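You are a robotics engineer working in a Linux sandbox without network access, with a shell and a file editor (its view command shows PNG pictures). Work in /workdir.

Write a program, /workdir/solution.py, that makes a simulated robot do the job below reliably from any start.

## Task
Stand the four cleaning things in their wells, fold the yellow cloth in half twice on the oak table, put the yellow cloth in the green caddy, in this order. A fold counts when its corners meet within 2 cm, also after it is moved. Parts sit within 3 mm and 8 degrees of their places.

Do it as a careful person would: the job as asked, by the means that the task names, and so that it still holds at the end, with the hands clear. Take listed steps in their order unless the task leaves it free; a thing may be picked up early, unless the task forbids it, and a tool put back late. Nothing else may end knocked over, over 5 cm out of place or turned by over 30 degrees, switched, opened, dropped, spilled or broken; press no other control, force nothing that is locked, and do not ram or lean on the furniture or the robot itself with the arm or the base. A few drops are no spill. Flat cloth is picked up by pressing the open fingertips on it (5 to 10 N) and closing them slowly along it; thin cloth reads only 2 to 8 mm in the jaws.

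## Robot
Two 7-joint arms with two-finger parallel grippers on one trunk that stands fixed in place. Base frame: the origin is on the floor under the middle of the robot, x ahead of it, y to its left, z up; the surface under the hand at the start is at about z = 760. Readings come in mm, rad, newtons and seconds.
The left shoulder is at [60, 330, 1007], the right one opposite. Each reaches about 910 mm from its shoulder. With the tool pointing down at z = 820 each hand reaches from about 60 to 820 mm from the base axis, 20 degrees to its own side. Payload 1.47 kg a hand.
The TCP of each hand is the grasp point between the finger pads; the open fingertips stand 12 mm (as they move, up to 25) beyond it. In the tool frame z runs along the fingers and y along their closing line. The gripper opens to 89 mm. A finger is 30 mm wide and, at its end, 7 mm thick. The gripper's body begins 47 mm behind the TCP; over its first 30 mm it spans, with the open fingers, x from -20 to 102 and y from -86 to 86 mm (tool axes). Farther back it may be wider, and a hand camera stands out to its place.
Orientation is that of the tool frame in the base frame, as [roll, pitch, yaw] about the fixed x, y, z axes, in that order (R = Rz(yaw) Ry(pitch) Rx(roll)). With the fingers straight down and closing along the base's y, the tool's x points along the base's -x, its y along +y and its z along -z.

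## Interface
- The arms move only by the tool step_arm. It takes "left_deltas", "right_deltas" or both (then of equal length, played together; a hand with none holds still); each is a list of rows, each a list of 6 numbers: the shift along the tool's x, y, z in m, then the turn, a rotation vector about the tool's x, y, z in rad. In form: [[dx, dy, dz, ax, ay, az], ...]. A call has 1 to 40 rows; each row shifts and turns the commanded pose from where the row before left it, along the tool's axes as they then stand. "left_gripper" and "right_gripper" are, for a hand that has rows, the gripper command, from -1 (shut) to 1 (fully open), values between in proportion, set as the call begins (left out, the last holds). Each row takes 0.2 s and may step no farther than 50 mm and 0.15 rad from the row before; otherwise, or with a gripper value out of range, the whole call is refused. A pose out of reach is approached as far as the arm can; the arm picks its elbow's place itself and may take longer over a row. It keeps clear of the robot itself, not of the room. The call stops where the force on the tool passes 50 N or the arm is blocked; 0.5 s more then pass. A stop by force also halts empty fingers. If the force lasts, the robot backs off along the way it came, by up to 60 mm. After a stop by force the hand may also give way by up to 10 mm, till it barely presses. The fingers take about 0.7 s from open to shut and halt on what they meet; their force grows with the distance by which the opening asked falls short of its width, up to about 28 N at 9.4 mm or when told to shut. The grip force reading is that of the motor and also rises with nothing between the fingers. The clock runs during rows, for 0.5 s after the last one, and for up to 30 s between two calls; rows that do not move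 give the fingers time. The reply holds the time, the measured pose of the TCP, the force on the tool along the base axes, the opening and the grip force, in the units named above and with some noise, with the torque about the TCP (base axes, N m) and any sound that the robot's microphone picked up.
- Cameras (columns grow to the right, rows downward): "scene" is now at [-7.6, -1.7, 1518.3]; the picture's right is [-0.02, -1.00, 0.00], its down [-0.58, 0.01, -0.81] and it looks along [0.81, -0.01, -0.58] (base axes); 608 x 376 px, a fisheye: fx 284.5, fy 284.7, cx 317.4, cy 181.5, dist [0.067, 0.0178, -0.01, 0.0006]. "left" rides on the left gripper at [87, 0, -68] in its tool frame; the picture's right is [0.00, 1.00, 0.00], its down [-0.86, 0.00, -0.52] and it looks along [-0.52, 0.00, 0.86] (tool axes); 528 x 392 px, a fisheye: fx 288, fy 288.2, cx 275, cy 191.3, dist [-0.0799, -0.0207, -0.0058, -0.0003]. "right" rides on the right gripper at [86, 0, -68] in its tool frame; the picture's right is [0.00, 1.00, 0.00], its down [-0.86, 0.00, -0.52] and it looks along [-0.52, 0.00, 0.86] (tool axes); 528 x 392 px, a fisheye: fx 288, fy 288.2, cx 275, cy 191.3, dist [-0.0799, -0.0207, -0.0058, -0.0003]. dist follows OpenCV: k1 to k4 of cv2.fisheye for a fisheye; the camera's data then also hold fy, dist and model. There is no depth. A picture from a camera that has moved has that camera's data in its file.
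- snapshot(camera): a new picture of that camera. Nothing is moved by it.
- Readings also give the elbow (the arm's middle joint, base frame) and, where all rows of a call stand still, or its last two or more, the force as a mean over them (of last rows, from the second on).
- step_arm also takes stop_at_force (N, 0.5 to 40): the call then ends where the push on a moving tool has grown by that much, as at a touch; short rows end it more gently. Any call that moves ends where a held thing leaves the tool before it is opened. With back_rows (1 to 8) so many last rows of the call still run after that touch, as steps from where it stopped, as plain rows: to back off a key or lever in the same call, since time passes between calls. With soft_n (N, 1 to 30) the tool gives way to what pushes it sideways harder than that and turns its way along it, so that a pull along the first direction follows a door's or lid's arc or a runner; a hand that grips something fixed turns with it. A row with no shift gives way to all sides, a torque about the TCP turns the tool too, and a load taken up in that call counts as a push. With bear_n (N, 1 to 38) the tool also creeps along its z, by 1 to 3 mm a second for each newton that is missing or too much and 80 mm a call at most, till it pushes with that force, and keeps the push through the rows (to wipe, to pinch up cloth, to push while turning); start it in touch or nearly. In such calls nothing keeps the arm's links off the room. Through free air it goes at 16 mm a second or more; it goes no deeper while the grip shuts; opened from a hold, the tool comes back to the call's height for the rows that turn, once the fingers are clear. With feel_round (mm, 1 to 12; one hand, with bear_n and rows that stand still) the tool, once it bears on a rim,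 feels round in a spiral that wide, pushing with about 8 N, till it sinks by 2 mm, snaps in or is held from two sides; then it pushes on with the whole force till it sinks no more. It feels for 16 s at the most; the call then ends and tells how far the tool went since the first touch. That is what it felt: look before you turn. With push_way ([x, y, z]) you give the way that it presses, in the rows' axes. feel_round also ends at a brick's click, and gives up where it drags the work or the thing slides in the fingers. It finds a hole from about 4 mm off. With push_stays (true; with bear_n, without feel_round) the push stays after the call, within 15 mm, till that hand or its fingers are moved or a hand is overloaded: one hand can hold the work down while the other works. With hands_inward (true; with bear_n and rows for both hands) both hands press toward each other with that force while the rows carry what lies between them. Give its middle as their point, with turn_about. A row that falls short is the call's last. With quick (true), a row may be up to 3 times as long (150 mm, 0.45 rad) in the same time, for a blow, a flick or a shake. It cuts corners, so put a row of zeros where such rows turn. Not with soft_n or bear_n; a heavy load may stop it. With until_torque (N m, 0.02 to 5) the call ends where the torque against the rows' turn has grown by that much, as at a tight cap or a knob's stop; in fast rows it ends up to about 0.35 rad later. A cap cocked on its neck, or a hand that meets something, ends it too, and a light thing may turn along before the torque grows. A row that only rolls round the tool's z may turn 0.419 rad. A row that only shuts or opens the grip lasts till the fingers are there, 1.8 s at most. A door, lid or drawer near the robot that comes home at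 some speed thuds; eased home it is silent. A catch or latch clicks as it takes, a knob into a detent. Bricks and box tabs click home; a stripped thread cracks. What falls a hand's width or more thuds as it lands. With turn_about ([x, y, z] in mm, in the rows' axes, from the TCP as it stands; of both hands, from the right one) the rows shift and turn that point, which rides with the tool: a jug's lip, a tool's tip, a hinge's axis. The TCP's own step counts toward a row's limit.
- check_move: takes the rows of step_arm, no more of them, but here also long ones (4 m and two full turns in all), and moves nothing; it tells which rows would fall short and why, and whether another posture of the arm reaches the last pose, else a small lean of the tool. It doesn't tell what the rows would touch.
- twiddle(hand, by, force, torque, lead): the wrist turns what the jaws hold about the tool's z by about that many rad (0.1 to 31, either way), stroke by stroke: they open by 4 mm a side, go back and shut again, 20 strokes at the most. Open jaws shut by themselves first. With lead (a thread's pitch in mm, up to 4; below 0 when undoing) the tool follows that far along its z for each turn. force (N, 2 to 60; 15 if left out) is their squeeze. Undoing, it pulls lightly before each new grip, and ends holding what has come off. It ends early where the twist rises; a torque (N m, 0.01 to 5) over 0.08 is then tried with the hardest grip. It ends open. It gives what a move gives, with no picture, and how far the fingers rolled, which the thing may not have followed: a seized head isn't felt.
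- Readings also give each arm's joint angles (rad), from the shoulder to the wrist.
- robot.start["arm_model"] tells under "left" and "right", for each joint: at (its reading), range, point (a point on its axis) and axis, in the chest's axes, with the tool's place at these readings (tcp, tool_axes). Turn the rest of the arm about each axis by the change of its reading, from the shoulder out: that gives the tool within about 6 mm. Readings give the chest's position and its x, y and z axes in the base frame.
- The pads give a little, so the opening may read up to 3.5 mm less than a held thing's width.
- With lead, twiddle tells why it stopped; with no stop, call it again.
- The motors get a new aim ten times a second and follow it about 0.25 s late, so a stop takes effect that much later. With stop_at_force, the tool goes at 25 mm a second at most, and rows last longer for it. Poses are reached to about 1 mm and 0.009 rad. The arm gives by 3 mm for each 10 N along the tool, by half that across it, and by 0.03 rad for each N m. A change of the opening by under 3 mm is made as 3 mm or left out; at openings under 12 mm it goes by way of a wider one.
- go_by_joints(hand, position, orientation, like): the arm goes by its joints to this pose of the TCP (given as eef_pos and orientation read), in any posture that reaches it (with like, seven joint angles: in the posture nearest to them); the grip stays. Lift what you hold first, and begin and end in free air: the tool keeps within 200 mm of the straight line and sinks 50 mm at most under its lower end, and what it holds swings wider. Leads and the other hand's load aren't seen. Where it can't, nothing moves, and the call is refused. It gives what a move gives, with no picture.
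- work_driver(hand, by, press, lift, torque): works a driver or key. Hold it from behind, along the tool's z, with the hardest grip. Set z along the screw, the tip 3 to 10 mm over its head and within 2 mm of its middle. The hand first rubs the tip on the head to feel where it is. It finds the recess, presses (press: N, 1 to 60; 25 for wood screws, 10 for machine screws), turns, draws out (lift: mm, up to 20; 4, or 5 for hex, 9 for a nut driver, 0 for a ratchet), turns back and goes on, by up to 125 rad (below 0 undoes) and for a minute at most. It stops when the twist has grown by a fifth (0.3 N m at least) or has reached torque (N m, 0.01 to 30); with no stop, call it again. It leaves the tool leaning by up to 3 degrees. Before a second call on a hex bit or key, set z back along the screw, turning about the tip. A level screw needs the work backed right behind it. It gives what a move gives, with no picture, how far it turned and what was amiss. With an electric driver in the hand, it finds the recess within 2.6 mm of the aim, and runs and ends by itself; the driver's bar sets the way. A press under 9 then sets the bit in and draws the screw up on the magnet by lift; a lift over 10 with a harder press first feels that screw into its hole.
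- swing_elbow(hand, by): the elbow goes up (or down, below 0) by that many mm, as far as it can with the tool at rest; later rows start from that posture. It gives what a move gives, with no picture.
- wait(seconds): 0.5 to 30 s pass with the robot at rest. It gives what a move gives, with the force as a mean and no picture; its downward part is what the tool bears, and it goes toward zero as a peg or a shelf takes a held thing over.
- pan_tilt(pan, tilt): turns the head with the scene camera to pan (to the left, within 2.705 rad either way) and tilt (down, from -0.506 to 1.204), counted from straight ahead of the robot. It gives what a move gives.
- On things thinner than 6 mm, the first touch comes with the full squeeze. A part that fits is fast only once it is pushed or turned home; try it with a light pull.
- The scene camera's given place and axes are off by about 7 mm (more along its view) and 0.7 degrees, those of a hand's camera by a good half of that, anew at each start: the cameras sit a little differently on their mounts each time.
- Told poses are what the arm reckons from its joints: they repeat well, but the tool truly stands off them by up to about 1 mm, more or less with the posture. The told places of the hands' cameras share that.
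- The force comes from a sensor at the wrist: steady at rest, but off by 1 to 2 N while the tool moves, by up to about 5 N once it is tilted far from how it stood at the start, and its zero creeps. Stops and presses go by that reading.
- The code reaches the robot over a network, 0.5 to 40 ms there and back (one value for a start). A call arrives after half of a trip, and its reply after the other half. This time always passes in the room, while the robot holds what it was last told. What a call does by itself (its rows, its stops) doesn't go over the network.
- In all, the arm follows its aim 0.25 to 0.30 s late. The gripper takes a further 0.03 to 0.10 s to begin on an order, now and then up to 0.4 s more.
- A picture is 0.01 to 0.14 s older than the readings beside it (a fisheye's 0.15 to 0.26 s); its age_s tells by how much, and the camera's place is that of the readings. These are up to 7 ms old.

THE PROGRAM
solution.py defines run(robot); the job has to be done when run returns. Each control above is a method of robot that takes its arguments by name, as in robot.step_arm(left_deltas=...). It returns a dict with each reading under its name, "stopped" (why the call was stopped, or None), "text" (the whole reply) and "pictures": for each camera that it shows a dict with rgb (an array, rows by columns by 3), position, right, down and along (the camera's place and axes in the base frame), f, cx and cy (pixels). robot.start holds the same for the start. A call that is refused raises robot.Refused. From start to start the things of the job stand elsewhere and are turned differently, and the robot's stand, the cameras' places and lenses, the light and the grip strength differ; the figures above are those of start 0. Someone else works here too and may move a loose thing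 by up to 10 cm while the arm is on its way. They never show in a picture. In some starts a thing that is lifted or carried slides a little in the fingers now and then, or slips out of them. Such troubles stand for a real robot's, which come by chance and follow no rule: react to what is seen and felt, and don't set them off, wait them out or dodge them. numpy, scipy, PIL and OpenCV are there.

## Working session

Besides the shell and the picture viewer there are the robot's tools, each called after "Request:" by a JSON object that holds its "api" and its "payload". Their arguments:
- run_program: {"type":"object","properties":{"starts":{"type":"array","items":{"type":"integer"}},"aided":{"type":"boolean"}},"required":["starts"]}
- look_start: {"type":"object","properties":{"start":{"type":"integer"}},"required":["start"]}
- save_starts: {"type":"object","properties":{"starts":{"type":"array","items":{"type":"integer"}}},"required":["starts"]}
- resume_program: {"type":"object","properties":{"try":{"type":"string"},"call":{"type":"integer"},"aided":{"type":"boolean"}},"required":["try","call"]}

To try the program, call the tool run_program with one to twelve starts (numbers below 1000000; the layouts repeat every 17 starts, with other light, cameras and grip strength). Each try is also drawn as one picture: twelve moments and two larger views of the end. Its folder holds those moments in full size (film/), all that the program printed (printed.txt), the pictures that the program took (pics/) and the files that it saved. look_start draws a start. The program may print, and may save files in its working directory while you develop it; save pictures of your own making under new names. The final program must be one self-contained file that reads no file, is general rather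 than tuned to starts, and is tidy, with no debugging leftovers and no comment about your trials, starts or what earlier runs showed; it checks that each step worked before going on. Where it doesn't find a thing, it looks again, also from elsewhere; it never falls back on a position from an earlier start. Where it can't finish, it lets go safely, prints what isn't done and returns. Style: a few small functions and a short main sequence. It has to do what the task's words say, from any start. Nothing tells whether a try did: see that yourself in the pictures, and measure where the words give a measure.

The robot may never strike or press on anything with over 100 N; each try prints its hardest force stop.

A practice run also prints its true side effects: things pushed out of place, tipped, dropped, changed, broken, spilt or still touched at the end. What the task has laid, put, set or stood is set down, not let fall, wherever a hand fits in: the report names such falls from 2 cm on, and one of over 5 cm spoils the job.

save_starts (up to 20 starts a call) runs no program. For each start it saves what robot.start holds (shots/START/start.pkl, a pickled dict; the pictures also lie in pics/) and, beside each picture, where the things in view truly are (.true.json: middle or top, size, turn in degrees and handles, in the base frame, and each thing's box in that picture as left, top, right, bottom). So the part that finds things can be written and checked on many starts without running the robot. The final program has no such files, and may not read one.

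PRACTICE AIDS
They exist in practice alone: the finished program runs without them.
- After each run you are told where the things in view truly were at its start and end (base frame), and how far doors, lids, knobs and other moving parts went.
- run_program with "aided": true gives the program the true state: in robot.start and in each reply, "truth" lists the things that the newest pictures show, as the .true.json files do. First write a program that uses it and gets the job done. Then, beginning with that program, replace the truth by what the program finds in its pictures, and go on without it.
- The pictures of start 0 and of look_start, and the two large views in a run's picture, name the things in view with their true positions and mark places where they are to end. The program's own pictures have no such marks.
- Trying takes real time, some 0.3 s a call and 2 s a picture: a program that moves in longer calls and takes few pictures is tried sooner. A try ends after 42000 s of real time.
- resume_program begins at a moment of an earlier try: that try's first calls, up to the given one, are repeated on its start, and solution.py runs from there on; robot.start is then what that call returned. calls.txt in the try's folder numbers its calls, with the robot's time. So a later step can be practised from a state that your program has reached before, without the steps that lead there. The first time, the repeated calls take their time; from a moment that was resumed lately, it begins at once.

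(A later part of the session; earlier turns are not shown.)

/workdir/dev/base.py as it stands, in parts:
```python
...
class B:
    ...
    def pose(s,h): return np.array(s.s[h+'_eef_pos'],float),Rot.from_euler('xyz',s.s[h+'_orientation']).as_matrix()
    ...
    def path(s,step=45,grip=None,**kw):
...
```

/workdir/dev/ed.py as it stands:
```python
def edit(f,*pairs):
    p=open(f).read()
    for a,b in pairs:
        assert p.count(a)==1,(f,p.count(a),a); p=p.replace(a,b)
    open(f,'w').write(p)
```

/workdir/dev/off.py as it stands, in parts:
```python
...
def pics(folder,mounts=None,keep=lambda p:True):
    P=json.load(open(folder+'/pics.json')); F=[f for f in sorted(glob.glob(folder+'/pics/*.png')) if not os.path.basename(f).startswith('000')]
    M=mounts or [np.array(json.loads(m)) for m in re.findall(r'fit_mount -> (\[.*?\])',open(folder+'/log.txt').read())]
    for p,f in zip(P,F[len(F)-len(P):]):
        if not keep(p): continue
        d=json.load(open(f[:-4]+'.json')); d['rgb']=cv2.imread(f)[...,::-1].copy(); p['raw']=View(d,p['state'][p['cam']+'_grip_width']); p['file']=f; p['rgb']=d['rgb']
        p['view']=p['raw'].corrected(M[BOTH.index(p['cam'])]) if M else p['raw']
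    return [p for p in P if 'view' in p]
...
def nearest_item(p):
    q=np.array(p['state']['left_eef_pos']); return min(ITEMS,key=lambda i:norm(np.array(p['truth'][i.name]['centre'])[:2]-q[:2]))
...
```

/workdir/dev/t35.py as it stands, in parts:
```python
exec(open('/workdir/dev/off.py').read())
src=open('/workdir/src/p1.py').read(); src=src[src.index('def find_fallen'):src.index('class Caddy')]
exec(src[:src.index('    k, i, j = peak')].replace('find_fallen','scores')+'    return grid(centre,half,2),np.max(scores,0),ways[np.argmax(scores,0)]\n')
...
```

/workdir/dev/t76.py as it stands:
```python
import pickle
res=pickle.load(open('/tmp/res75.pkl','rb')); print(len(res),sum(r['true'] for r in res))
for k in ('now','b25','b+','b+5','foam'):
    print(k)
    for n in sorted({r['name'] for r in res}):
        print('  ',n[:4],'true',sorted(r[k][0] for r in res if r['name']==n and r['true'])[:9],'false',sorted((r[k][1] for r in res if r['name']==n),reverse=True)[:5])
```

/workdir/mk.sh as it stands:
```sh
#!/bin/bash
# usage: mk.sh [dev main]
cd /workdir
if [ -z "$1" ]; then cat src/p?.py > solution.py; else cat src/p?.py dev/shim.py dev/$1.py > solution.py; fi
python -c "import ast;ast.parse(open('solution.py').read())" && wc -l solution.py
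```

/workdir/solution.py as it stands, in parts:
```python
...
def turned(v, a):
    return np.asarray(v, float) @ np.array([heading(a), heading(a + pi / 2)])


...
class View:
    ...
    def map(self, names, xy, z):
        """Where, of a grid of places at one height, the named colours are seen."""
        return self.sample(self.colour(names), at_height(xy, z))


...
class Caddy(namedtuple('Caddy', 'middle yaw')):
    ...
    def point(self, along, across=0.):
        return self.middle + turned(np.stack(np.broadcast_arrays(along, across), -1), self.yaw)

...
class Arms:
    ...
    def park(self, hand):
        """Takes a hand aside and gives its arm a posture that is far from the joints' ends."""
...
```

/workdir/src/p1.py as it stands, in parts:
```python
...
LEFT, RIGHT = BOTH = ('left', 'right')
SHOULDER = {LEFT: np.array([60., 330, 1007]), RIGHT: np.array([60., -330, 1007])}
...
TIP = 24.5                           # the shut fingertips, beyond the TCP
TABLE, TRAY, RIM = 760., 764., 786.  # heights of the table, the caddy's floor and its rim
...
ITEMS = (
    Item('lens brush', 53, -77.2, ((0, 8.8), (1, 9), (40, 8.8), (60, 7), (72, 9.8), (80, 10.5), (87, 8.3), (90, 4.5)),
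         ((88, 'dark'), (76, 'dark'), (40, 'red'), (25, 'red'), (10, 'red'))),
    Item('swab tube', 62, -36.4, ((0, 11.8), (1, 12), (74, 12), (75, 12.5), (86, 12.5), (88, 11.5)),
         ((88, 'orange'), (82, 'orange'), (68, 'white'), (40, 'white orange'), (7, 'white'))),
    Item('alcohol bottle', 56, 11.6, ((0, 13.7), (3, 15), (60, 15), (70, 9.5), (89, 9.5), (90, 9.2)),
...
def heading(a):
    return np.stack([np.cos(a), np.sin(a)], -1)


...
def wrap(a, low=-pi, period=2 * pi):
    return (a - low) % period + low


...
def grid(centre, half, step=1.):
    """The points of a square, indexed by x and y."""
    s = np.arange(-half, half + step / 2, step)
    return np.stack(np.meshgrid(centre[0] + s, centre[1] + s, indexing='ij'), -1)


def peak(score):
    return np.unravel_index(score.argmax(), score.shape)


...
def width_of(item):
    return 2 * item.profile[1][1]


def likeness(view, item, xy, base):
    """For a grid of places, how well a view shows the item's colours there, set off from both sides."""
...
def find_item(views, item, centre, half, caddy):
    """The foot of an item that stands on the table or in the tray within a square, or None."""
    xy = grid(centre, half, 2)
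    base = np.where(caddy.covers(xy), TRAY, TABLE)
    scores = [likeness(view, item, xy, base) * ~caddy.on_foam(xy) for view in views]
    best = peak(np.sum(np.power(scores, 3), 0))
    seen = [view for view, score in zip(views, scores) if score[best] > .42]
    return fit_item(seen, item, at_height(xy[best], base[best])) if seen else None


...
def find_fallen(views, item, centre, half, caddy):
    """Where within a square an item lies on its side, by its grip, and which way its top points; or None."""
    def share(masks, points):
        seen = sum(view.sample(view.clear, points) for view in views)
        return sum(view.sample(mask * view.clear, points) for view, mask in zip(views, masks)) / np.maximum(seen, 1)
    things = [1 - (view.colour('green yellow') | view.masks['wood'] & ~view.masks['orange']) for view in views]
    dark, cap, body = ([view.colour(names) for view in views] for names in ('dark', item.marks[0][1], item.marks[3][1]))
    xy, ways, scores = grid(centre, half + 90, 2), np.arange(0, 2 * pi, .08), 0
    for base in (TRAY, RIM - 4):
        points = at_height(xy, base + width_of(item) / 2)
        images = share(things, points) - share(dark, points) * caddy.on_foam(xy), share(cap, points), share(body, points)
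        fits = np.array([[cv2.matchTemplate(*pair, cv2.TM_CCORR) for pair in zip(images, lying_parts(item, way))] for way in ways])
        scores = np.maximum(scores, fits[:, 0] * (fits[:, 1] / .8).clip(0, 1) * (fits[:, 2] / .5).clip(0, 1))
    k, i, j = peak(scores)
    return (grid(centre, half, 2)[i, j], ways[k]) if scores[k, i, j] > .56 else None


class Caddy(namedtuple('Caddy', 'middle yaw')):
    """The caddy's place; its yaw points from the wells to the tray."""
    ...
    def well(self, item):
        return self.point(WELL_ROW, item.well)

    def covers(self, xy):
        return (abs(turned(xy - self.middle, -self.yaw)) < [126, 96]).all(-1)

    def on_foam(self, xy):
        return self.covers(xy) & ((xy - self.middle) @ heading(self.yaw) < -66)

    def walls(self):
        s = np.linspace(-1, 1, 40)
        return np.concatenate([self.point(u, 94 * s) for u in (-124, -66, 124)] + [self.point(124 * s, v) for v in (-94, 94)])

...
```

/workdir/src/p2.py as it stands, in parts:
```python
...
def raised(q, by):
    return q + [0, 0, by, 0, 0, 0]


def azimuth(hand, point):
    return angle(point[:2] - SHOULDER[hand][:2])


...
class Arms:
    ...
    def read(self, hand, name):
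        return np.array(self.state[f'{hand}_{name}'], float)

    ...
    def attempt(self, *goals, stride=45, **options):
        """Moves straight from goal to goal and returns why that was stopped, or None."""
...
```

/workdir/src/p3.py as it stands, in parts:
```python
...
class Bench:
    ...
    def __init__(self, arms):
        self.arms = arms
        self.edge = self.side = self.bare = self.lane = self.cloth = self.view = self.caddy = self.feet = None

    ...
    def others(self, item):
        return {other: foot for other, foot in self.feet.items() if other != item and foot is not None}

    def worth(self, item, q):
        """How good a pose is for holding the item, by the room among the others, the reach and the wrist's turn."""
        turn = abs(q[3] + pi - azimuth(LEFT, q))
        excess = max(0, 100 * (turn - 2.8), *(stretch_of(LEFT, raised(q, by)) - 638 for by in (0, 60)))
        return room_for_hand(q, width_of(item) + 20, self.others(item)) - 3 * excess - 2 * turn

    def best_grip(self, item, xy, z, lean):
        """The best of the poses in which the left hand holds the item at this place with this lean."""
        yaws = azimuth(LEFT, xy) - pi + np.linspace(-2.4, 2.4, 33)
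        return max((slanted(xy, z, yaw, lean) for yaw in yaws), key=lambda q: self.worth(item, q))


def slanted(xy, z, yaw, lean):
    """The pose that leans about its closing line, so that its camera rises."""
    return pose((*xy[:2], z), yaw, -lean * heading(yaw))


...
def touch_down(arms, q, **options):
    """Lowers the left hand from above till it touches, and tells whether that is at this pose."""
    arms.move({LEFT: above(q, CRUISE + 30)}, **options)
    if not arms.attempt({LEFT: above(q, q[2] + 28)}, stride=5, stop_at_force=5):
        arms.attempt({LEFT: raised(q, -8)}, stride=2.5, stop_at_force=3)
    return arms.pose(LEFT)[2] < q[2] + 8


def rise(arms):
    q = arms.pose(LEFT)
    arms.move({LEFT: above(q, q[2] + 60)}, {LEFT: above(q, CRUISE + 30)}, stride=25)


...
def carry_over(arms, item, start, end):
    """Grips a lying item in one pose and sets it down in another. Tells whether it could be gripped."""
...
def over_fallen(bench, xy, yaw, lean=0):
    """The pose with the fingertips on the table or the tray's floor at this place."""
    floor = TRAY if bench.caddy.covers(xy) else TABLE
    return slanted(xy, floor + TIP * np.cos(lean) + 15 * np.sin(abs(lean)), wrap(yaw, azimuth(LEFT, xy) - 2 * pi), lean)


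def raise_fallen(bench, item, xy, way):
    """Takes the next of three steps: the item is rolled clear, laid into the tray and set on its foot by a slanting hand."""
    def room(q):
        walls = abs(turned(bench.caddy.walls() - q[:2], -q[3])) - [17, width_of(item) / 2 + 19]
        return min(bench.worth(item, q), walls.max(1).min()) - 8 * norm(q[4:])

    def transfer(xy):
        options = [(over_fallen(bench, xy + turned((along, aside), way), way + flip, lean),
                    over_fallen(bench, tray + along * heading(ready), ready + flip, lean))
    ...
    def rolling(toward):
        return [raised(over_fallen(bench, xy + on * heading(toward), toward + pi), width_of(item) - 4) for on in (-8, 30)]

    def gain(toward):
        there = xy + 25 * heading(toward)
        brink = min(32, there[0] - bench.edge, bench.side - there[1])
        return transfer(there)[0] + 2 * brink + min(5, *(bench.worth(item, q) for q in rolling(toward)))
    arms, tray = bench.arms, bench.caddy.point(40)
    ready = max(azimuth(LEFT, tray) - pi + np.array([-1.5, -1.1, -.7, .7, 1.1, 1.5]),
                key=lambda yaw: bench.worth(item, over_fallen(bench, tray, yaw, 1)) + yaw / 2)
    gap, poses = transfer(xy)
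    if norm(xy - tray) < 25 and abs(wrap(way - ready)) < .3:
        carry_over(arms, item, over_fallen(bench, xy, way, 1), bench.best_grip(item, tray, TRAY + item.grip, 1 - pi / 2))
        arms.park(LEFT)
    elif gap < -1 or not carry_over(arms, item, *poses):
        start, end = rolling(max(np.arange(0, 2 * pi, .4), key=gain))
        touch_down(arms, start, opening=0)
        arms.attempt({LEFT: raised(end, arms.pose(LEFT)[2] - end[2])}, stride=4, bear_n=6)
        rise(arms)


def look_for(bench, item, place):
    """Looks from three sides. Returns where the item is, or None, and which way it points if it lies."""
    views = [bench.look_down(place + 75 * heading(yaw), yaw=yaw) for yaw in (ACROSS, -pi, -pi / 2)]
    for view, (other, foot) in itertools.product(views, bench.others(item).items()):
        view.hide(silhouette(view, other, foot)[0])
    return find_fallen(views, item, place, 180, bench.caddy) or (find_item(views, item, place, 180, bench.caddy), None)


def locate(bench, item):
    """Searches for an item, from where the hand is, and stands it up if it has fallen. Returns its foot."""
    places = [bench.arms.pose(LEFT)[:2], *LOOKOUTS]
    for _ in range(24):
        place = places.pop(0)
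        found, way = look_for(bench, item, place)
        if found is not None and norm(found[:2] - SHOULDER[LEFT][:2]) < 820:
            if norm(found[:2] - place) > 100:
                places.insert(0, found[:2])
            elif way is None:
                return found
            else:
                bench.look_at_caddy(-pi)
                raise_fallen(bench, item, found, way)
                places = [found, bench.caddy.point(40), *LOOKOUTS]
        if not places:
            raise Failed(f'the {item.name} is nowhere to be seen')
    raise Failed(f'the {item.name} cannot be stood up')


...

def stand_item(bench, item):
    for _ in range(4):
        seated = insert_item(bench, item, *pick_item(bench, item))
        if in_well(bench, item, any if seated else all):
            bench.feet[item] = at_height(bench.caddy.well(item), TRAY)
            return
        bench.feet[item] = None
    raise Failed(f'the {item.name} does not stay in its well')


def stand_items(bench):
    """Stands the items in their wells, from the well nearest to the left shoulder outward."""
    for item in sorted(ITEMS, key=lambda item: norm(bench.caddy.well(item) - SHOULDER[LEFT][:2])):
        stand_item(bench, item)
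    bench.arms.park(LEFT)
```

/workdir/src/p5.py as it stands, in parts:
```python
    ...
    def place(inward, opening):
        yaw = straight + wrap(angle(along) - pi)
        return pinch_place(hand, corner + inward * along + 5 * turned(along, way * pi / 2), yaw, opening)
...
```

```bash
cd /workdir && cat dev/t75.py && python3 dev/t76.py; cat dev/ed.py; ls runs | tail -30
```

```text
exec(open('/workdir/dev/off.py').read())
import pickle
def fits_of(views,item,centre,half,caddy):
    def share(masks, points):
        seen = sum(view.sample(view.clear, points) for view in views)
        return sum(view.sample(mask * view.clear, points) for view, mask in zip(views, masks)) / np.maximum(seen, 1)
    things = [1 - (view.colour('green yellow') | view.masks['wood'] & ~view.masks['orange']) for view in views]
    dark, cap, body = ([view.colour(names) for view in views] for names in ('dark', item.marks[0][1], item.marks[3][1]))
    foam=[]
    for v in views:
        r,g,b=cv2.split(cv2.GaussianBlur(v.rgb,(0,0),.8)+2); foam.append(v.masks['dark']&(g/r>.8)&(g/r<1.2))
    xy, ways, out = grid(centre, half + 90, 2), np.arange(0, 2 * pi, .16), []
    for base in (TRAY, RIM - 4):
        points = at_height(xy, base + width_of(item) / 2)
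        th=share(things, points)
        images = th - share(dark, points) * caddy.on_foam(xy), share(cap, points), share(body, points), th-share(foam,points)*caddy.on_foam(xy)
        out.append([[cv2.matchTemplate(im,k, cv2.TM_CCORR) for im,k in zip(images, lying_parts(item, way)*2)] for way in ways])
    return np.moveaxis(np.array(out),2,0)
VAR={'now':lambda f:f[0]*(f[1]/.8).clip(0,1)*(f[2]/.5).clip(0,1),
 'b25':lambda f:f[0]*(f[1]/.8).clip(0,1)*(f[2]/.25).clip(0,1),
 'b+':lambda f:f[0]*(f[1]/.8).clip(0,1)*(.6+f[2]).clip(0,1),
 'b+5':lambda f:f[0]*(f[1]/.8).clip(0,1)*(.5+f[2]).clip(0,1),
 'foam':lambda f:f[3]*(f[1]/.8).clip(0,1)*(.6+f[2]).clip(0,1)}
res=[]
for d in sorted(glob.glob('runs/090_start*')+glob.glob('runs/05[34]_start*')):
    L=open(d+'/log.txt').read(); looks=[(m[0],int(m[1])) for m in re.findall(r'look_for (.*?) -> .* c (\d+) t',L)]
    J={p['call']:p for p in json.load(open(d+'/pics.json'))}; seen=set(); use=[]
    for name,c in looks:
        if c not in J: continue
        t=J[c]['truth'][name]; q=J[c]['state']['left_eef_pos']
        key=(name,round(t['centre'][0]/25),round(t['centre'][1]/25),t['tilt']>45,round(q[0]/120),round(q[1]/120))
        if key not in seen: seen.add(key); use.append((name,c))
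    for name,c in use:
        Q=pics(d,keep=lambda p:'look_for' in p['where'] and c-7<=p['call']<=c)
        if len(Q)!=3: continue
        item=[i for i in ITEMS if i.name==name][0]; T=Q[-1]['truth']; V=[p['view'] for p in Q]; cen=(V[0].place[:2]+V[2].place[:2])/2; t=T[name]
        for v in V:
            for o in ITEMS:
                if o!=item and T[o.name]['tilt']<10: v.hide(silhouette(v,o,np.array([*T[o.name]['centre'][:2],T[o.name]['foot_top_z'][0]]))[0])
        cd=Caddy(np.array(T['green caddy']['centre'][:2]),np.radians(T['green caddy']['yaw']))
        f=fits_of(V,item,cen,180,cd); xy=grid(cen,180,2); dist=norm(xy-t['centre'][:2],axis=2); lying=t['tilt']>45 and t['centre'][2]>700
        other=np.all([norm(xy-T[o.name]['centre'][:2],axis=2)>60 for o in ITEMS if T[o.name]['tilt']>45]+[dist>=0],0)
        r=dict(d=d[5:],c=c,name=name,true=lying and norm(t['centre'][:2]-cen)<110,z=t['centre'][2])
        for k,fn in VAR.items():
            s=fn(f).max((0,1)); r[k]=(round(float((s*(dist<35)).max()),2),round(float((s*other).max()),2),R(xy[peak(s*other)].round()))
        res.append(r)
    pickle.dump(res,open('/tmp/res75.pkl','wb'))
280 103
now
   alco true [0.38, 0.4, 0.47, 0.48, 0.51, 0.52, 0.53, 0.53, 0.58] false [0.38, 0.36, 0.36, 0.26, 0.26]
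   lens true [0.02, 0.68, 0.77, 0.78, 0.78, 0.79, 0.79, 0.8, 0.83] false [0.32, 0.32, 0.32, 0.28, 0.23]
   scre true [0.56, 0.57, 0.63, 0.64, 0.7, 0.72, 0.75, 0.76, 0.78] false [0.43, 0.39, 0.39, 0.36, 0.33]
   swab true [0.52, 0.65, 0.7, 0.71, 0.72, 0.72, 0.72, 0.72, 0.72] false [0.39, 0.38, 0.37, 0.37, 0.36]
b25
   alco true [0.47, 0.48, 0.51, 0.52, 0.53, 0.53, 0.58, 0.58, 0.58] false [0.39, 0.38, 0.36, 0.36, 0.34]
   lens true [0.03, 0.68, 0.77, 0.78, 0.78, 0.79, 0.79, 0.8, 0.83] false [0.41, 0.37, 0.32, 0.32, 0.32]
   scre true [0.56, 0.57, 0.63, 0.64, 0.7, 0.72, 0.75, 0.76, 0.78] false [0.43, 0.39, 0.39, 0.36, 0.33]
   swab true [0.52, 0.65, 0.7, 0.71, 0.72, 0.72, 0.72, 0.72, 0.72] false [0.39, 0.38, 0.37, 0.37, 0.36]
b+
   alco true [0.47, 0.48, 0.51, 0.52, 0.53, 0.53, 0.58, 0.58, 0.58] false [0.38, 0.36, 0.36, 0.34, 0.32]
   lens true [0.07, 0.68, 0.77, 0.78, 0.78, 0.79, 0.79, 0.8, 0.83] false [0.37, 0.36, 0.35, 0.34, 0.33]
   scre true [0.56, 0.57, 0.63, 0.64, 0.7, 0.72, 0.75, 0.76, 0.78] false [0.43, 0.39, 0.39, 0.36, 0.33]
   swab true [0.52, 0.65, 0.7, 0.71, 0.72, 0.72, 0.72, 0.72, 0.72] false [0.39, 0.38, 0.37, 0.37, 0.36]
b+5
   alco true [0.47, 0.48, 0.51, 0.52, 0.53, 0.53, 0.58, 0.58, 0.58] false [0.38, 0.36, 0.36, 0.3, 0.28]
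   lens true [0.06, 0.68, 0.77, 0.78, 0.78, 0.79, 0.79, 0.8, 0.83] false [0.35, 0.32, 0.32, 0.32, 0.29]
   scre true [0.56, 0.57, 0.63, 0.64, 0.7, 0.72, 0.75, 0.76, 0.78] false [0.43, 0.39, 0.39, 0.36, 0.33]
   swab true [0.52, 0.65, 0.7, 0.71, 0.72, 0.72, 0.72, 0.72, 0.72] false [0.39, 0.38, 0.37, 0.37, 0.36]
foam
   alco true [0.47, 0.48, 0.54, 0.58, 0.6, 0.6, 0.61, 0.61, 0.62] false [0.4, 0.36, 0.36, 0.34, 0.32]
   lens true [0.07, 0.68, 0.77, 0.78, 0.78, 0.79, 0.79, 0.8, 0.83] false [0.38, 0.35, 0.34, 0.34, 0.33]
   scre true [0.56, 0.57, 0.63, 0.64, 0.7, 0.72, 0.75, 0.76, 0.78] false [0.43, 0.39, 0.39, 0.36, 0.33]
   swab true [0.52, 0.65, 0.65, 0.67, 0.7, 0.71, 0.72, 0.72, 0.72] false [0.39, 0.37, 0.37, 0.36, 0.36]
def edit(f,*pairs):
    p=open(f).read()
    for a,b in pairs:
        assert p.count(a)==1,(f,p.count(a),a); p=p.replace(a,b)
    open(f,'w').write(p)
084_start185
084_start186
085_start187
085_start188
085_start189
085_start190
085_start191
085_start192
085_start193
085_start194
085_start195
085_start196
085_start197
085_start198
086_start189
087_start189
088_start189
089_start189
090_start0
090_start1
090_start10
090_start12
090_start14
090_start16
090_start2
090_start3
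090_start4
090_start5
090_start7
090_start8
```

```bash
cd /workdir && for s in 2 0 4; do echo == $s; grep -n -A22 DROP runs/090_start$s/log.txt | cut -c1-210 | head -34; done; cat dev/off.py
```

```text
== 2
16:DROP alcohol bottle 0.52 [578.3, 118.3, 973.7]
17-in_well alcohol bottle -> False T [579.0, 331.0, 775.0] 90 c 82 t 123.6
18-look_for alcohol bottle -> [None, None] T [579.0, 331.0, 775.0] 90 c 91 t 137.3
19-look_for alcohol bottle -> [[578.0, 318.0], 4.4] T [579.0, 331.0, 775.0] 90 c 100 t 153.9
20-look_for alcohol bottle -> [[576.0, 316.0], 4.4] T [579.0, 331.0, 775.0] 90 c 109 t 170.3
21-   ! call 114 ['stop_at_force'] stopped in row 23 (left hand): the force on the tool changed by as much as was asked; the commanded pose now l l[574.0, 308.7, 844.1] F[0.2, 0.3, 1.0] w0.0 
22-raise_fallen alcohol bottle -> None T [579.0, 331.0, 775.0] 90 c 116 t 188.9
23-look_for alcohol bottle -> [[576.0, 316.0], 4.4] T [579.0, 331.0, 775.0] 90 c 125 t 203.9
24-   ! call 130 ['stop_at_force'] stopped in row 23 (left hand): the force on the tool changed by as much as was asked; the commanded pose now l l[573.5, 307.9, 844.0] F[-0.1, 0.1, 0.4] w0.0 
25-raise_fallen alcohol bottle -> None T [579.0, 331.0, 775.0] 90 c 132 t 222.8
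26-look_for alcohol bottle -> [[576.0, 316.0], 4.4] T [579.0, 331.0, 775.0] 90 c 141 t 238.1
27-   ! call 146 ['stop_at_force'] stopped in row 23 (left hand): the force on the tool changed by as much as was asked; the commanded pose now l l[574.9, 308.7, 844.7] F[-0.5, -0.3, 0.4] w0.0 
28-raise_fallen alcohol bottle -> None T [579.0, 331.0, 775.0] 90 c 148 t 256.8
29-look_for alcohol bottle -> [[576.0, 316.0], 4.4] T [579.0, 331.0, 775.0] 90 c 157 t 271.8
30-   ! call 162 ['stop_at_force'] stopped in row 23 (left hand): the force on the tool passed its limit at 50 N (the readings are from after the l[575.5, 307.7, 844.6] F[-0.4, -0.1, 0.1] w0.0 
31-raise_fallen alcohol bottle -> None T [579.0, 331.0, 775.0] 90 c 164 t 290.6
32-look_for alcohol bottle -> [[576.0, 316.0], 4.4] T [579.0, 331.0, 775.0] 90 c 173 t 305.7
33-   ! call 178 ['stop_at_force'] stopped in row 23 (left hand): the force on the tool changed by as much as was asked; the commanded pose now l l[574.3, 309.2, 845.0] F[0.0, 0.0, 1.5] w0.0 
34-raise_fallen alcohol bottle -> None T [580.0, 331.0, 775.0] 90 c 180 t 324.8
35-look_for alcohol bottle -> [[576.0, 316.0], 4.4] T [580.0, 331.0, 775.0] 90 c 189 t 340.8
36-   ! call 194 ['stop_at_force'] stopped in row 23 (left hand): the force on the tool changed by as much as was asked; the commanded pose now l l[573.1, 309.1, 845.6] F[-0.1, 0.2, 0.7] w0.0 
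37-raise_fallen alcohol bottle -> None T [580.0, 331.0, 775.0] 90 c 196 t 360.6
38-look_for alcohol bottle -> [[576.0, 314.0], 4.4] T [580.0, 331.0, 775.0] 90 c 205 t 376.5
== 0
10:DROP swab tube 0.85 [563.5, 292.4, 981.9]
11-in_well swab tube -> False T [584.0, 240.0, 776.0] 90 c 61 t 91.3
12-look_for swab tube -> [[586.6, 217.8], 4.72] T [589.0, 240.0, 776.0] 90 c 70 t 105.3
13-   ! call 76 ['stop_at_force'] stopped in row 14 (left hand): the force on the tool changed by as much as was asked; the commanded pose now l l[587.6, 217.7, 787.7] F[-0.3, 0.1, 1.4] w43.9 
14-   shut 24.5 27.5
15-   ! call 81 ['stop_at_force'] stopped in row 14 (left hand): the force on the tool changed by as much as was asked; the commanded pose now l l[556.2, 204.1, 789.4] F[0.0, 0.2, 0.0] w24.5 
16-carry_over swab tube -> True T [577.0, 214.0, 776.0] 90 c 83 t 141.8
17-raise_fallen swab tube -> None T [577.0, 214.0, 776.0] 90 c 83 t 141.8
18-look_for swab tube -> [[560.6, 201.8], 3.6] T [579.0, 210.0, 776.0] 90 c 92 t 154.2
19-   ! call 98 ['stop_at_force'] stopped in row 15 (left hand): the force on the tool changed by as much as was asked; the commanded pose now l l[560.4, 201.7, 789.7] F[-1.2, -0.4, 1.1] w43.9 
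20-   shut 23.6 28.2
21-   ! call 103 ['stop_at_force'] stopped in row 12 (left hand): the force on the tool changed by as much as was asked; the commanded pose now l l[557.0, 204.3, 829.9] F[-0.3, -0.3, 0.8] w23.6 
22-carry_over swab tube -> True T [549.0, 215.0, 808.0] 0 c 105 t 189.1
23-raise_fallen swab tube -> None T [549.0, 215.0, 808.0] 0 c 107 t 193.6
24-look_for swab tube -> [[547.6, 214.2, 764.0], None] T [549.0, 215.0, 808.0] 0 c 116 t 205.1
25-locate swab tube -> [547.6, 214.2, 764.0] T [549.0, 215.0, 808.0] 0 c 116 t 205.1
26-   shut 23.9 28.6
27-pick_item swab tube -> [0, '.'] T [549.0, 215.0, 964.0] 1 c 125 t 219.0
28-   ! call 132 ['stop_at_force'] stopped in row 17 (left hand): the force on the tool changed by as much as was asked; the commanded pose now l l[517.1, 336.0, 826.1] F[-0.1, -0.2, -0.1] w23.9 
29-insert_item swab tube -> True T [517.0, 337.0, 808.0] 0 c 134 t 232.3
30-in_well swab tube -> True T [517.0, 337.0, 808.0] 0 c 137 t 234.7
31-   shut 29.5 27.9
32-pick_item alcohol bottle -> [0, '.'] T [600.0, 478.0, 966.0] 0 c 146 t 246.6
--
34:DROP alcohol bottle 0.78 [561.4, 306.2, 975.3]
35-in_well alcohol bottle -> False T [565.0, 324.0, 831.0] 0 c 155 t 260.2
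36-look_for alcohol bottle -> [None, None] T [565.0, 324.0, 831.0] 0 c 164 t 272.3
37-look_for alcohol bottle -> [[573.9, 314.4, 764.0], None] T [565.0, 324.0, 831.0] 0 c 173 t 289.4
38-look_for alcohol bottle -> [None, None] T [565.0, 324.0, 831.0] 0 c 182 t 306.2
39-look_for alcohol bottle -> [None, None] T [565.0, 324.0, 831.0] 0 c 191 t 323.1
40-look_for alcohol bottle -> [None, None] T [565.0, 324.0, 831.0] 0 c 200 t 341.1
41-look_for alcohol bottle -> [[558.1, 314.3, 764.0], None] T [565.0, 324.0, 831.0] 0 c 209 t 358.1
42-look_for alcohol bottle -> [None, None] T [565.0, 324.0, 831.0] 0 c 218 t 375.0
43-look_for alcohol bottle -> [None, None] T [565.0, 324.0, 831.0] 0 c 227 t 391.6
== 4
10:DROP swab tube 0.46 [455.4, 279.1, 982.3]
11-in_well swab tube -> False T [465.0, 393.0, 772.0] 90 c 62 t 101.4
12-look_for swab tube -> [None, None] T [465.0, 393.0, 772.0] 90 c 71 t 115.2
13-look_for swab tube -> [[466.0, 412.0], 1.52] T [465.0, 393.0, 772.0] 90 c 80 t 131.9
14-   ! call 86 ['stop_at_force'] stopped in row 14 (left hand): the force on the tool changed by as much as was asked; the commanded pose now l l[470.2, 411.6, 788.1] F[0.1, 0.0, 0.3] w44.1 
15-   shut 23.9 27.8
16-   ! call 91 ['stop_at_force'] stopped in row 14 (left hand): the force on the tool changed by as much as was asked; the commanded pose now l l[454.8, 121.1, 793.3] F[0.0, -0.5, 0.0] w23.9 
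17-carry_over swab tube -> True T [475.0, 121.0, 776.0] 90 c 93 t 170.2
18-raise_fallen swab tube -> None T [475.0, 121.0, 776.0] 90 c 93 t 170.2
19-look_for swab tube -> [None, None] T [476.0, 117.0, 776.0] 90 c 102 t 183.9
20-look_for swab tube -> [[458.5, 108.6], 3.36] T [477.0, 111.0, 776.0] 90 c 111 t 200.7
21-   ! call 117 ['stop_at_force'] stopped in row 14 (left hand): the force on the tool changed by as much as was asked; the commanded pose now l l[458.4, 108.4, 789.7] F[0.9, 0.3, 1.6] w44.1 
22-   shut 23.6 28.3
23-   ! call 122 ['stop_at_force'] stopped in row 13 (left hand): the force on the tool changed by as much as was asked; the commanded pose now l l[454.6, 120.9, 828.0] F[0.2, -0.4, 1.3] w23.6 
24-carry_over swab tube -> True T [442.0, 128.0, 808.0] 0 c 124 t 235.0
25-raise_fallen swab tube -> None T [442.0, 128.0, 808.0] 0 c 126 t 239.9
26-look_for swab tube -> [[442.6, 127.3, 764.0], None] T [442.0, 128.0, 808.0] 0 c 135 t 251.3
27-locate swab tube -> [442.6, 127.3, 764.0] T [442.0, 128.0, 808.0] 0 c 135 t 251.3
28-   shut 23.6 28.0
29-pick_item swab tube -> [0, '.'] T [441.0, 127.0, 965.0] 0 c 144 t 265.5
30-   ! call 151 ['stop_at_force'] stopped in row 17 (left hand): the force on the tool changed by as much as was asked; the commanded pose now l l[419.9, 254.6, 825.7] F[-1.0, -0.3, 2.5] w23.6 
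31-insert_item swab tube -> True T [420.0, 255.0, 808.0] 0 c 153 t 279.1
32-in_well swab tube -> True T [420.0, 255.0, 808.0] 0 c 156 t 281.5
--
36:DROP alcohol bottle 0.8 [450.8, 216.4, 975.8]
37-in_well alcohol bottle -> False T [514.0, 271.0, 800.0] 91 c 171 t 301.6
38-look_for alcohol bottle -> [None, None] T [514.0, 271.0, 800.0] 91 c 180 t 316.2
39-look_for alcohol bottle -> [[526.0, 256.0], 5.36] T [514.0, 271.0, 800.0] 91 c 189 t 333.1
40-look_for alcohol bottle -> [[522.0, 262.0], 5.36] T [514.0, 271.0, 800.0] 91 c 198 t 349.8
41-   ! call 204 ['stop_at_force'] stopped in row 4 (left hand): touch l[522.0, 270.2, 839.5] F[0.1, -0.1, 0.3] w0.0 
42-raise_fallen alcohol bottle -> None T [517.0, 239.0, 799.0] 96 c 206 t 370.2
43-look_for alcohol bottle -> [[537.6, 233.2, 764.0], None] T [517.0, 239.0, 799.0] 96 c 215 t 381.4
44-locate alcohol bottle -> [537.6, 233.2, 764.0] T [517.0, 239.0, 799.0] 96 c 215 t 381.4
45-look_for alcohol bottle -> [[539.9, 229.2, 764.0], None] T [517.0, 239.0, 799.0] 96 c 227 t 400.3
import sys,glob,json,re,os; sys.path.insert(0,'/workdir')
exec(''.join(open(f).read() for f in sorted(glob.glob('/workdir/src/p?.py'))))
R=lambda x:None if x is None else np.round(x,1).tolist()
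def pics(folder,mounts=None,keep=lambda p:True):
    P=json.load(open(folder+'/pics.json')); F=[f for f in sorted(glob.glob(folder+'/pics/*.png')) if not os.path.basename(f).startswith('000')]
    M=mounts or [np.array(json.loads(m)) for m in re.findall(r'fit_mount -> (\[.*?\])',open(folder+'/log.txt').read())]
    for p,f in zip(P,F[len(F)-len(P):]):
        if not keep(p): continue
        d=json.load(open(f[:-4]+'.json')); d['rgb']=cv2.imread(f)[...,::-1].copy(); p['raw']=View(d,p['state'][p['cam']+'_grip_width']); p['file']=f; p['rgb']=d['rgb']
        p['view']=p['raw'].corrected(M[BOTH.index(p['cam'])]) if M else p['raw']
    return [p for p in P if 'view' in p]
def crop(p,centre,r=110,z=2,pts=(),gain=1.6,text=''):
    im=cv2.resize(np.uint8(np.clip(p['rgb']*gain,0,255)),None,fx=z,fy=z,interpolation=cv2.INTER_CUBIC)
    for Q in pts:
        for q in p['view'].pixels(Q): cv2.circle(im,tuple((q*z+(z-1)/2+.5).astype(int)),0,(0,255,255),-1)
    u=np.clip(p['view'].pixels(np.array(centre,float)),0,[527,391]); u=(u*z).astype(int); im=cv2.copyMakeBorder(im,r*z,r*z,r*z,r*z,0)[u[1]:u[1]+2*r*z,u[0]:u[0]+2*r*z].copy()
    cv2.putText(im,text,(3,14),0,.5,(255,255,0)); return im
def sheet(ims,cols,out='v/a.png'):
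    ims=ims+[0*ims[0]]*(-len(ims)%cols); cv2.imwrite(out,np.vstack([np.hstack(ims[i:i+cols]) for i in range(0,len(ims),cols)])[...,::-1])
def nearest_item(p):
    q=np.array(p['state']['left_eef_pos']); return min(ITEMS,key=lambda i:norm(np.array(p['truth'][i.name]['centre'])[:2]-q[:2]))
def later(d): return [p for p in pics(d) if 'survey' not in p['where']]
```

```bash
cd /workdir && cp -r src old/src_090 && python3 - <<'E'
import sys; sys.path.insert(0,'dev')
from ed import edit
edit('src/p1.py',
('''    """The foot of an item that stands on the table or in the tray within a square, or None."""
    xy = grid(centre, half, 2)
    base = np.where(caddy.covers(xy), TRAY, TABLE)
    scores = [likeness(view, item, xy, base) * ~caddy.on_foam(xy) for view in views]
''','''    """The foot of an item that stands on the table or on the caddy within a square, or None."""
    xy = grid(centre, half, 2)
    base = caddy.floor(xy)
    scores = [likeness(view, item, xy, base) for view in views]
'''),
('(fits[:, 2] / .5).clip(0, 1))','(fits[:, 2] + .5).clip(0, 1))'),
('if scores[k, i, j] > .56 else None','if scores[k, i, j] > .46 else None'),
('''    def walls(self):
''','''    def floor(self, xy):
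        """The height of what a thing rests on at these places."""
        return np.select([self.on_foam(xy), self.covers(xy)], [RIM, TRAY], TABLE)

    def walls(self):
'''))
edit('src/p3.py',
('''        self.arms = arms
''','''        self.arms, self.waiting = arms, list(ITEMS)
'''),
('''    """The pose with the fingertips on the table or the tray's floor at this place."""
    floor = TRAY if bench.caddy.covers(xy) else TABLE
    return slanted(xy, floor + TIP * np.cos(lean) + 15 * np.sin(abs(lean)), wrap(yaw, azimuth(LEFT, xy) - 2 * pi), lean)
''','''    """The pose with the fingertips on the table or on the caddy at this place."""
    z = bench.caddy.floor(xy) + TIP * np.cos(lean) + 15 * np.sin(abs(lean))
    return slanted(xy, z, wrap(yaw, azimuth(LEFT, xy) - 2 * pi), lean)
'''),
('''        return min(bench.worth(item, q), walls.max(1).min()) - 8 * norm(q[4:])
''','''        return min(bench.worth(item, q), np.inf if q[2] > RIM + 20 else walls.max(1).min()) - 8 * norm(q[4:])
'''),
('''        return [raised(over_fallen(bench, xy + on * heading(toward), toward + pi), width_of(item) - 4) for on in (-8, 30)]
''','''        options = [[raised(over_fallen(bench, xy, toward + flip), width_of(item) - 4) + pose((*on * heading(toward), 0), 0)
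                    for on in (-8, 30)] for flip in (pi, 0)]
        return max(((min(5, *(bench.worth(item, q) for q in poses)), poses) for poses in options), key=lambda option: option[0])
'''),
('''+ 2 * brink + min(5, *(bench.worth(item, q) for q in rolling(toward)))''','''+ 2 * brink + 3 * rolling(toward)[0]'''),
('''key=gain))
        touch_down(arms, start, opening=0)
        arms.attempt({LEFT: raised(end, arms.pose(LEFT)[2] - end[2])}, stride=4, bear_n=6)
''','''key=gain))[1]
        touch_down(arms, start, opening=0)
        higher = arms.pose(LEFT)[2] - start[2]
        if higher < RIM - TABLE:
            arms.attempt({LEFT: raised(end, higher)}, stride=4, bear_n=6)
'''),
('''            if norm(found[:2] - place) > 100:
''','''            close = [other for other, foot in bench.others(item).items()
                     if other in bench.waiting and norm(foot[:2] - found[:2]) < 110]
            if norm(found[:2] - place) > 100:
'''),
('''                return found
            else:
''','''                return found
            elif close:  # it would be in the hand's way
                stand_item(bench, close[0])
                places.insert(0, found)
            else:
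'''),
('''def stand_item(bench, item):
''','''def stand_item(bench, item):
    bench.waiting.remove(item)
'''),
('''    for item in sorted(ITEMS, key=lambda item: norm(bench.caddy.well(item) - SHOULDER[LEFT][:2])):
        stand_item(bench, item)
''','''    while bench.waiting:
        stand_item(bench, min(bench.waiting, key=lambda item: norm(bench.caddy.well(item) - SHOULDER[LEFT][:2])))
'''))
E
cat > dev/t77.py <<'E'
exec(open('/workdir/dev/off.py').read())
def old(views,item,centre,half,caddy):
    xy = grid(centre, half, 2); base = np.where(caddy.covers(xy), TRAY, TABLE)
    s=np.sum(np.power([likeness(view, item, xy, base) * ~caddy.on_foam(xy) for view in views],3),0); return xy[peak(s)],s.max()**(1/3)
def new(views,item,centre,half,caddy):
    xy = grid(centre, half, 2); base=caddy.floor(xy)
    s=np.sum(np.power([likeness(view, item, xy, base) for view in views],3),0); return xy[peak(s)],s.max()**(1/3),(s*caddy.on_foam(xy)).max()**(1/3)
rows=[]
for d in sorted(glob.glob('runs/090_start*')+glob.glob('runs/078_start*')+glob.glob('runs/066_start*')):
    for p in pics(d,keep=lambda p:p['where'][-1:]==['pick_item'] and p['state']['left_eef_pos'][2]>900):
        T=p['truth']; item=nearest_item(p); t=T[item.name]; cd=Caddy(np.array(T['green caddy']['centre'][:2]),np.radians(T['green caddy']['yaw']))
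        a=old([p['view']],item,t['centre'][:2],120,cd); b=new([p['view']],item,t['centre'][:2],120,cd)
        rows.append((round(float(b[2]-a[1]),2),d[5:],item.name[:4],round(float(a[1]),2),round(float(b[2]),2)))
rows.sort(reverse=True); print(len(rows)); print(rows[:10]); print(sorted((r[4] for r in rows),reverse=True)[:10])
E
time python3 dev/t77.py
```

```text
168
[(0.15, '090_start4', 'alco', 0.23, 0.38), (0.11, '090_start4', 'alco', 0.23, 0.34), (0.08, '090_start4', 'alco', 0.23, 0.3), (0.07, '090_start4', 'alco', 0.23, 0.3), (0.06, '090_start4', 'alco', 0.27, 0.32), (-0.0, '090_start4', 'alco', 0.3, 0.3), (-0.14, '090_start2', 'alco', 0.14, 0.0), (-0.16, '090_start2', 'alco', 0.16, 0.0), (-0.21, '090_start16', 'swab', 0.21, 0.0), (-0.24, '090_start2', 'alco', 0.24, 0.0)]
[0.41, 0.4, 0.39, 0.38, 0.38, 0.34, 0.33, 0.32, 0.32, 0.31]
real	0m15.625s
user	0m14.769s
sys	0m0.260s
```

```bash
cd /workdir && python3 - <<'E'
s=open('src/p3.py').read()
a=s.index('def raise_fallen'); b=s.index('def look_for')
s=s[:a]+'''def roomiest(options, room):
    """Of some lists of poses the one that leaves the most room, with that room."""
    return max(((min(map(room, poses)), poses) for poses in options), key=lambda option: option[0])


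def raise_fallen(bench, item, xy, way):
    """Takes the next of three steps: the item is rolled clear, laid into the tray and set on its foot by a slanting hand."""
    def room(q):
        walls = abs(turned(bench.caddy.walls() - q[:2], -q[3])) - [17, width_of(item) / 2 + 19]
        return min(bench.worth(item, q), np.inf if bench.caddy.on_foam(q[:2]) else walls.max(1).min()) - 8 * norm(q[4:])

    def transfer(xy):
        ways = itertools.product((0, pi), (0, .25, -.25, .5), (-28, 0), (0, -5, 5))
        return roomiest(([over_fallen(bench, xy + turned((along, aside), way), way + flip, lean),
                          over_fallen(bench, tray + along * heading(ready), ready + flip, lean)]
                         for flip, lean, along, aside in ways), room)

    def rolling(toward):
        tops = (raised(over_fallen(bench, xy, toward + flip), width_of(item) - 4) for flip in (pi, 0))
        return roomiest(([pose((*xy + on * heading(toward), q[2]), q[3]) for on in (-8, 30)] for q in tops),
                        lambda q: min(5, bench.worth(item, q)))

    def gain(toward):
        there = xy + 25 * heading(toward)
        brink = min(32, there[0] - bench.edge, bench.side - there[1])
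        return transfer(there)[0] + 2 * brink + 3 * rolling(toward)[0]
    arms, tray = bench.arms, bench.caddy.point(40)
    ready = max(azimuth(LEFT, tray) - pi + np.array([-1.5, -1.1, -.7, .7, 1.1, 1.5]),
                key=lambda yaw: bench.worth(item, over_fallen(bench, tray, yaw, 1)) + yaw / 2)
    gap, poses = transfer(xy)
    if norm(xy - tray) < 25 and abs(wrap(way - ready)) < .3:
        carry_over(arms, item, over_fallen(bench, xy, way, 1), bench.best_grip(item, tray, TRAY + item.grip, 1 - pi / 2))
        arms.park(LEFT)
    elif gap < -1 or not carry_over(arms, item, *poses):
        start, end = rolling(max(np.arange(0, 2 * pi, .4), key=gain))[1]
        touch_down(arms, start, opening=0)
        higher = arms.pose(LEFT)[2] - start[2]
        if higher < RIM - TABLE:
            arms.attempt({LEFT: raised(end, higher)}, stride=4, bear_n=6)
        rise(arms)


'''+s[b:]
open('src/p3.py','w').write(s)
E
./mk.sh x9; python3 -m pyflakes solution.py 2>/dev/null | head
```

```text
1482 solution.py
```

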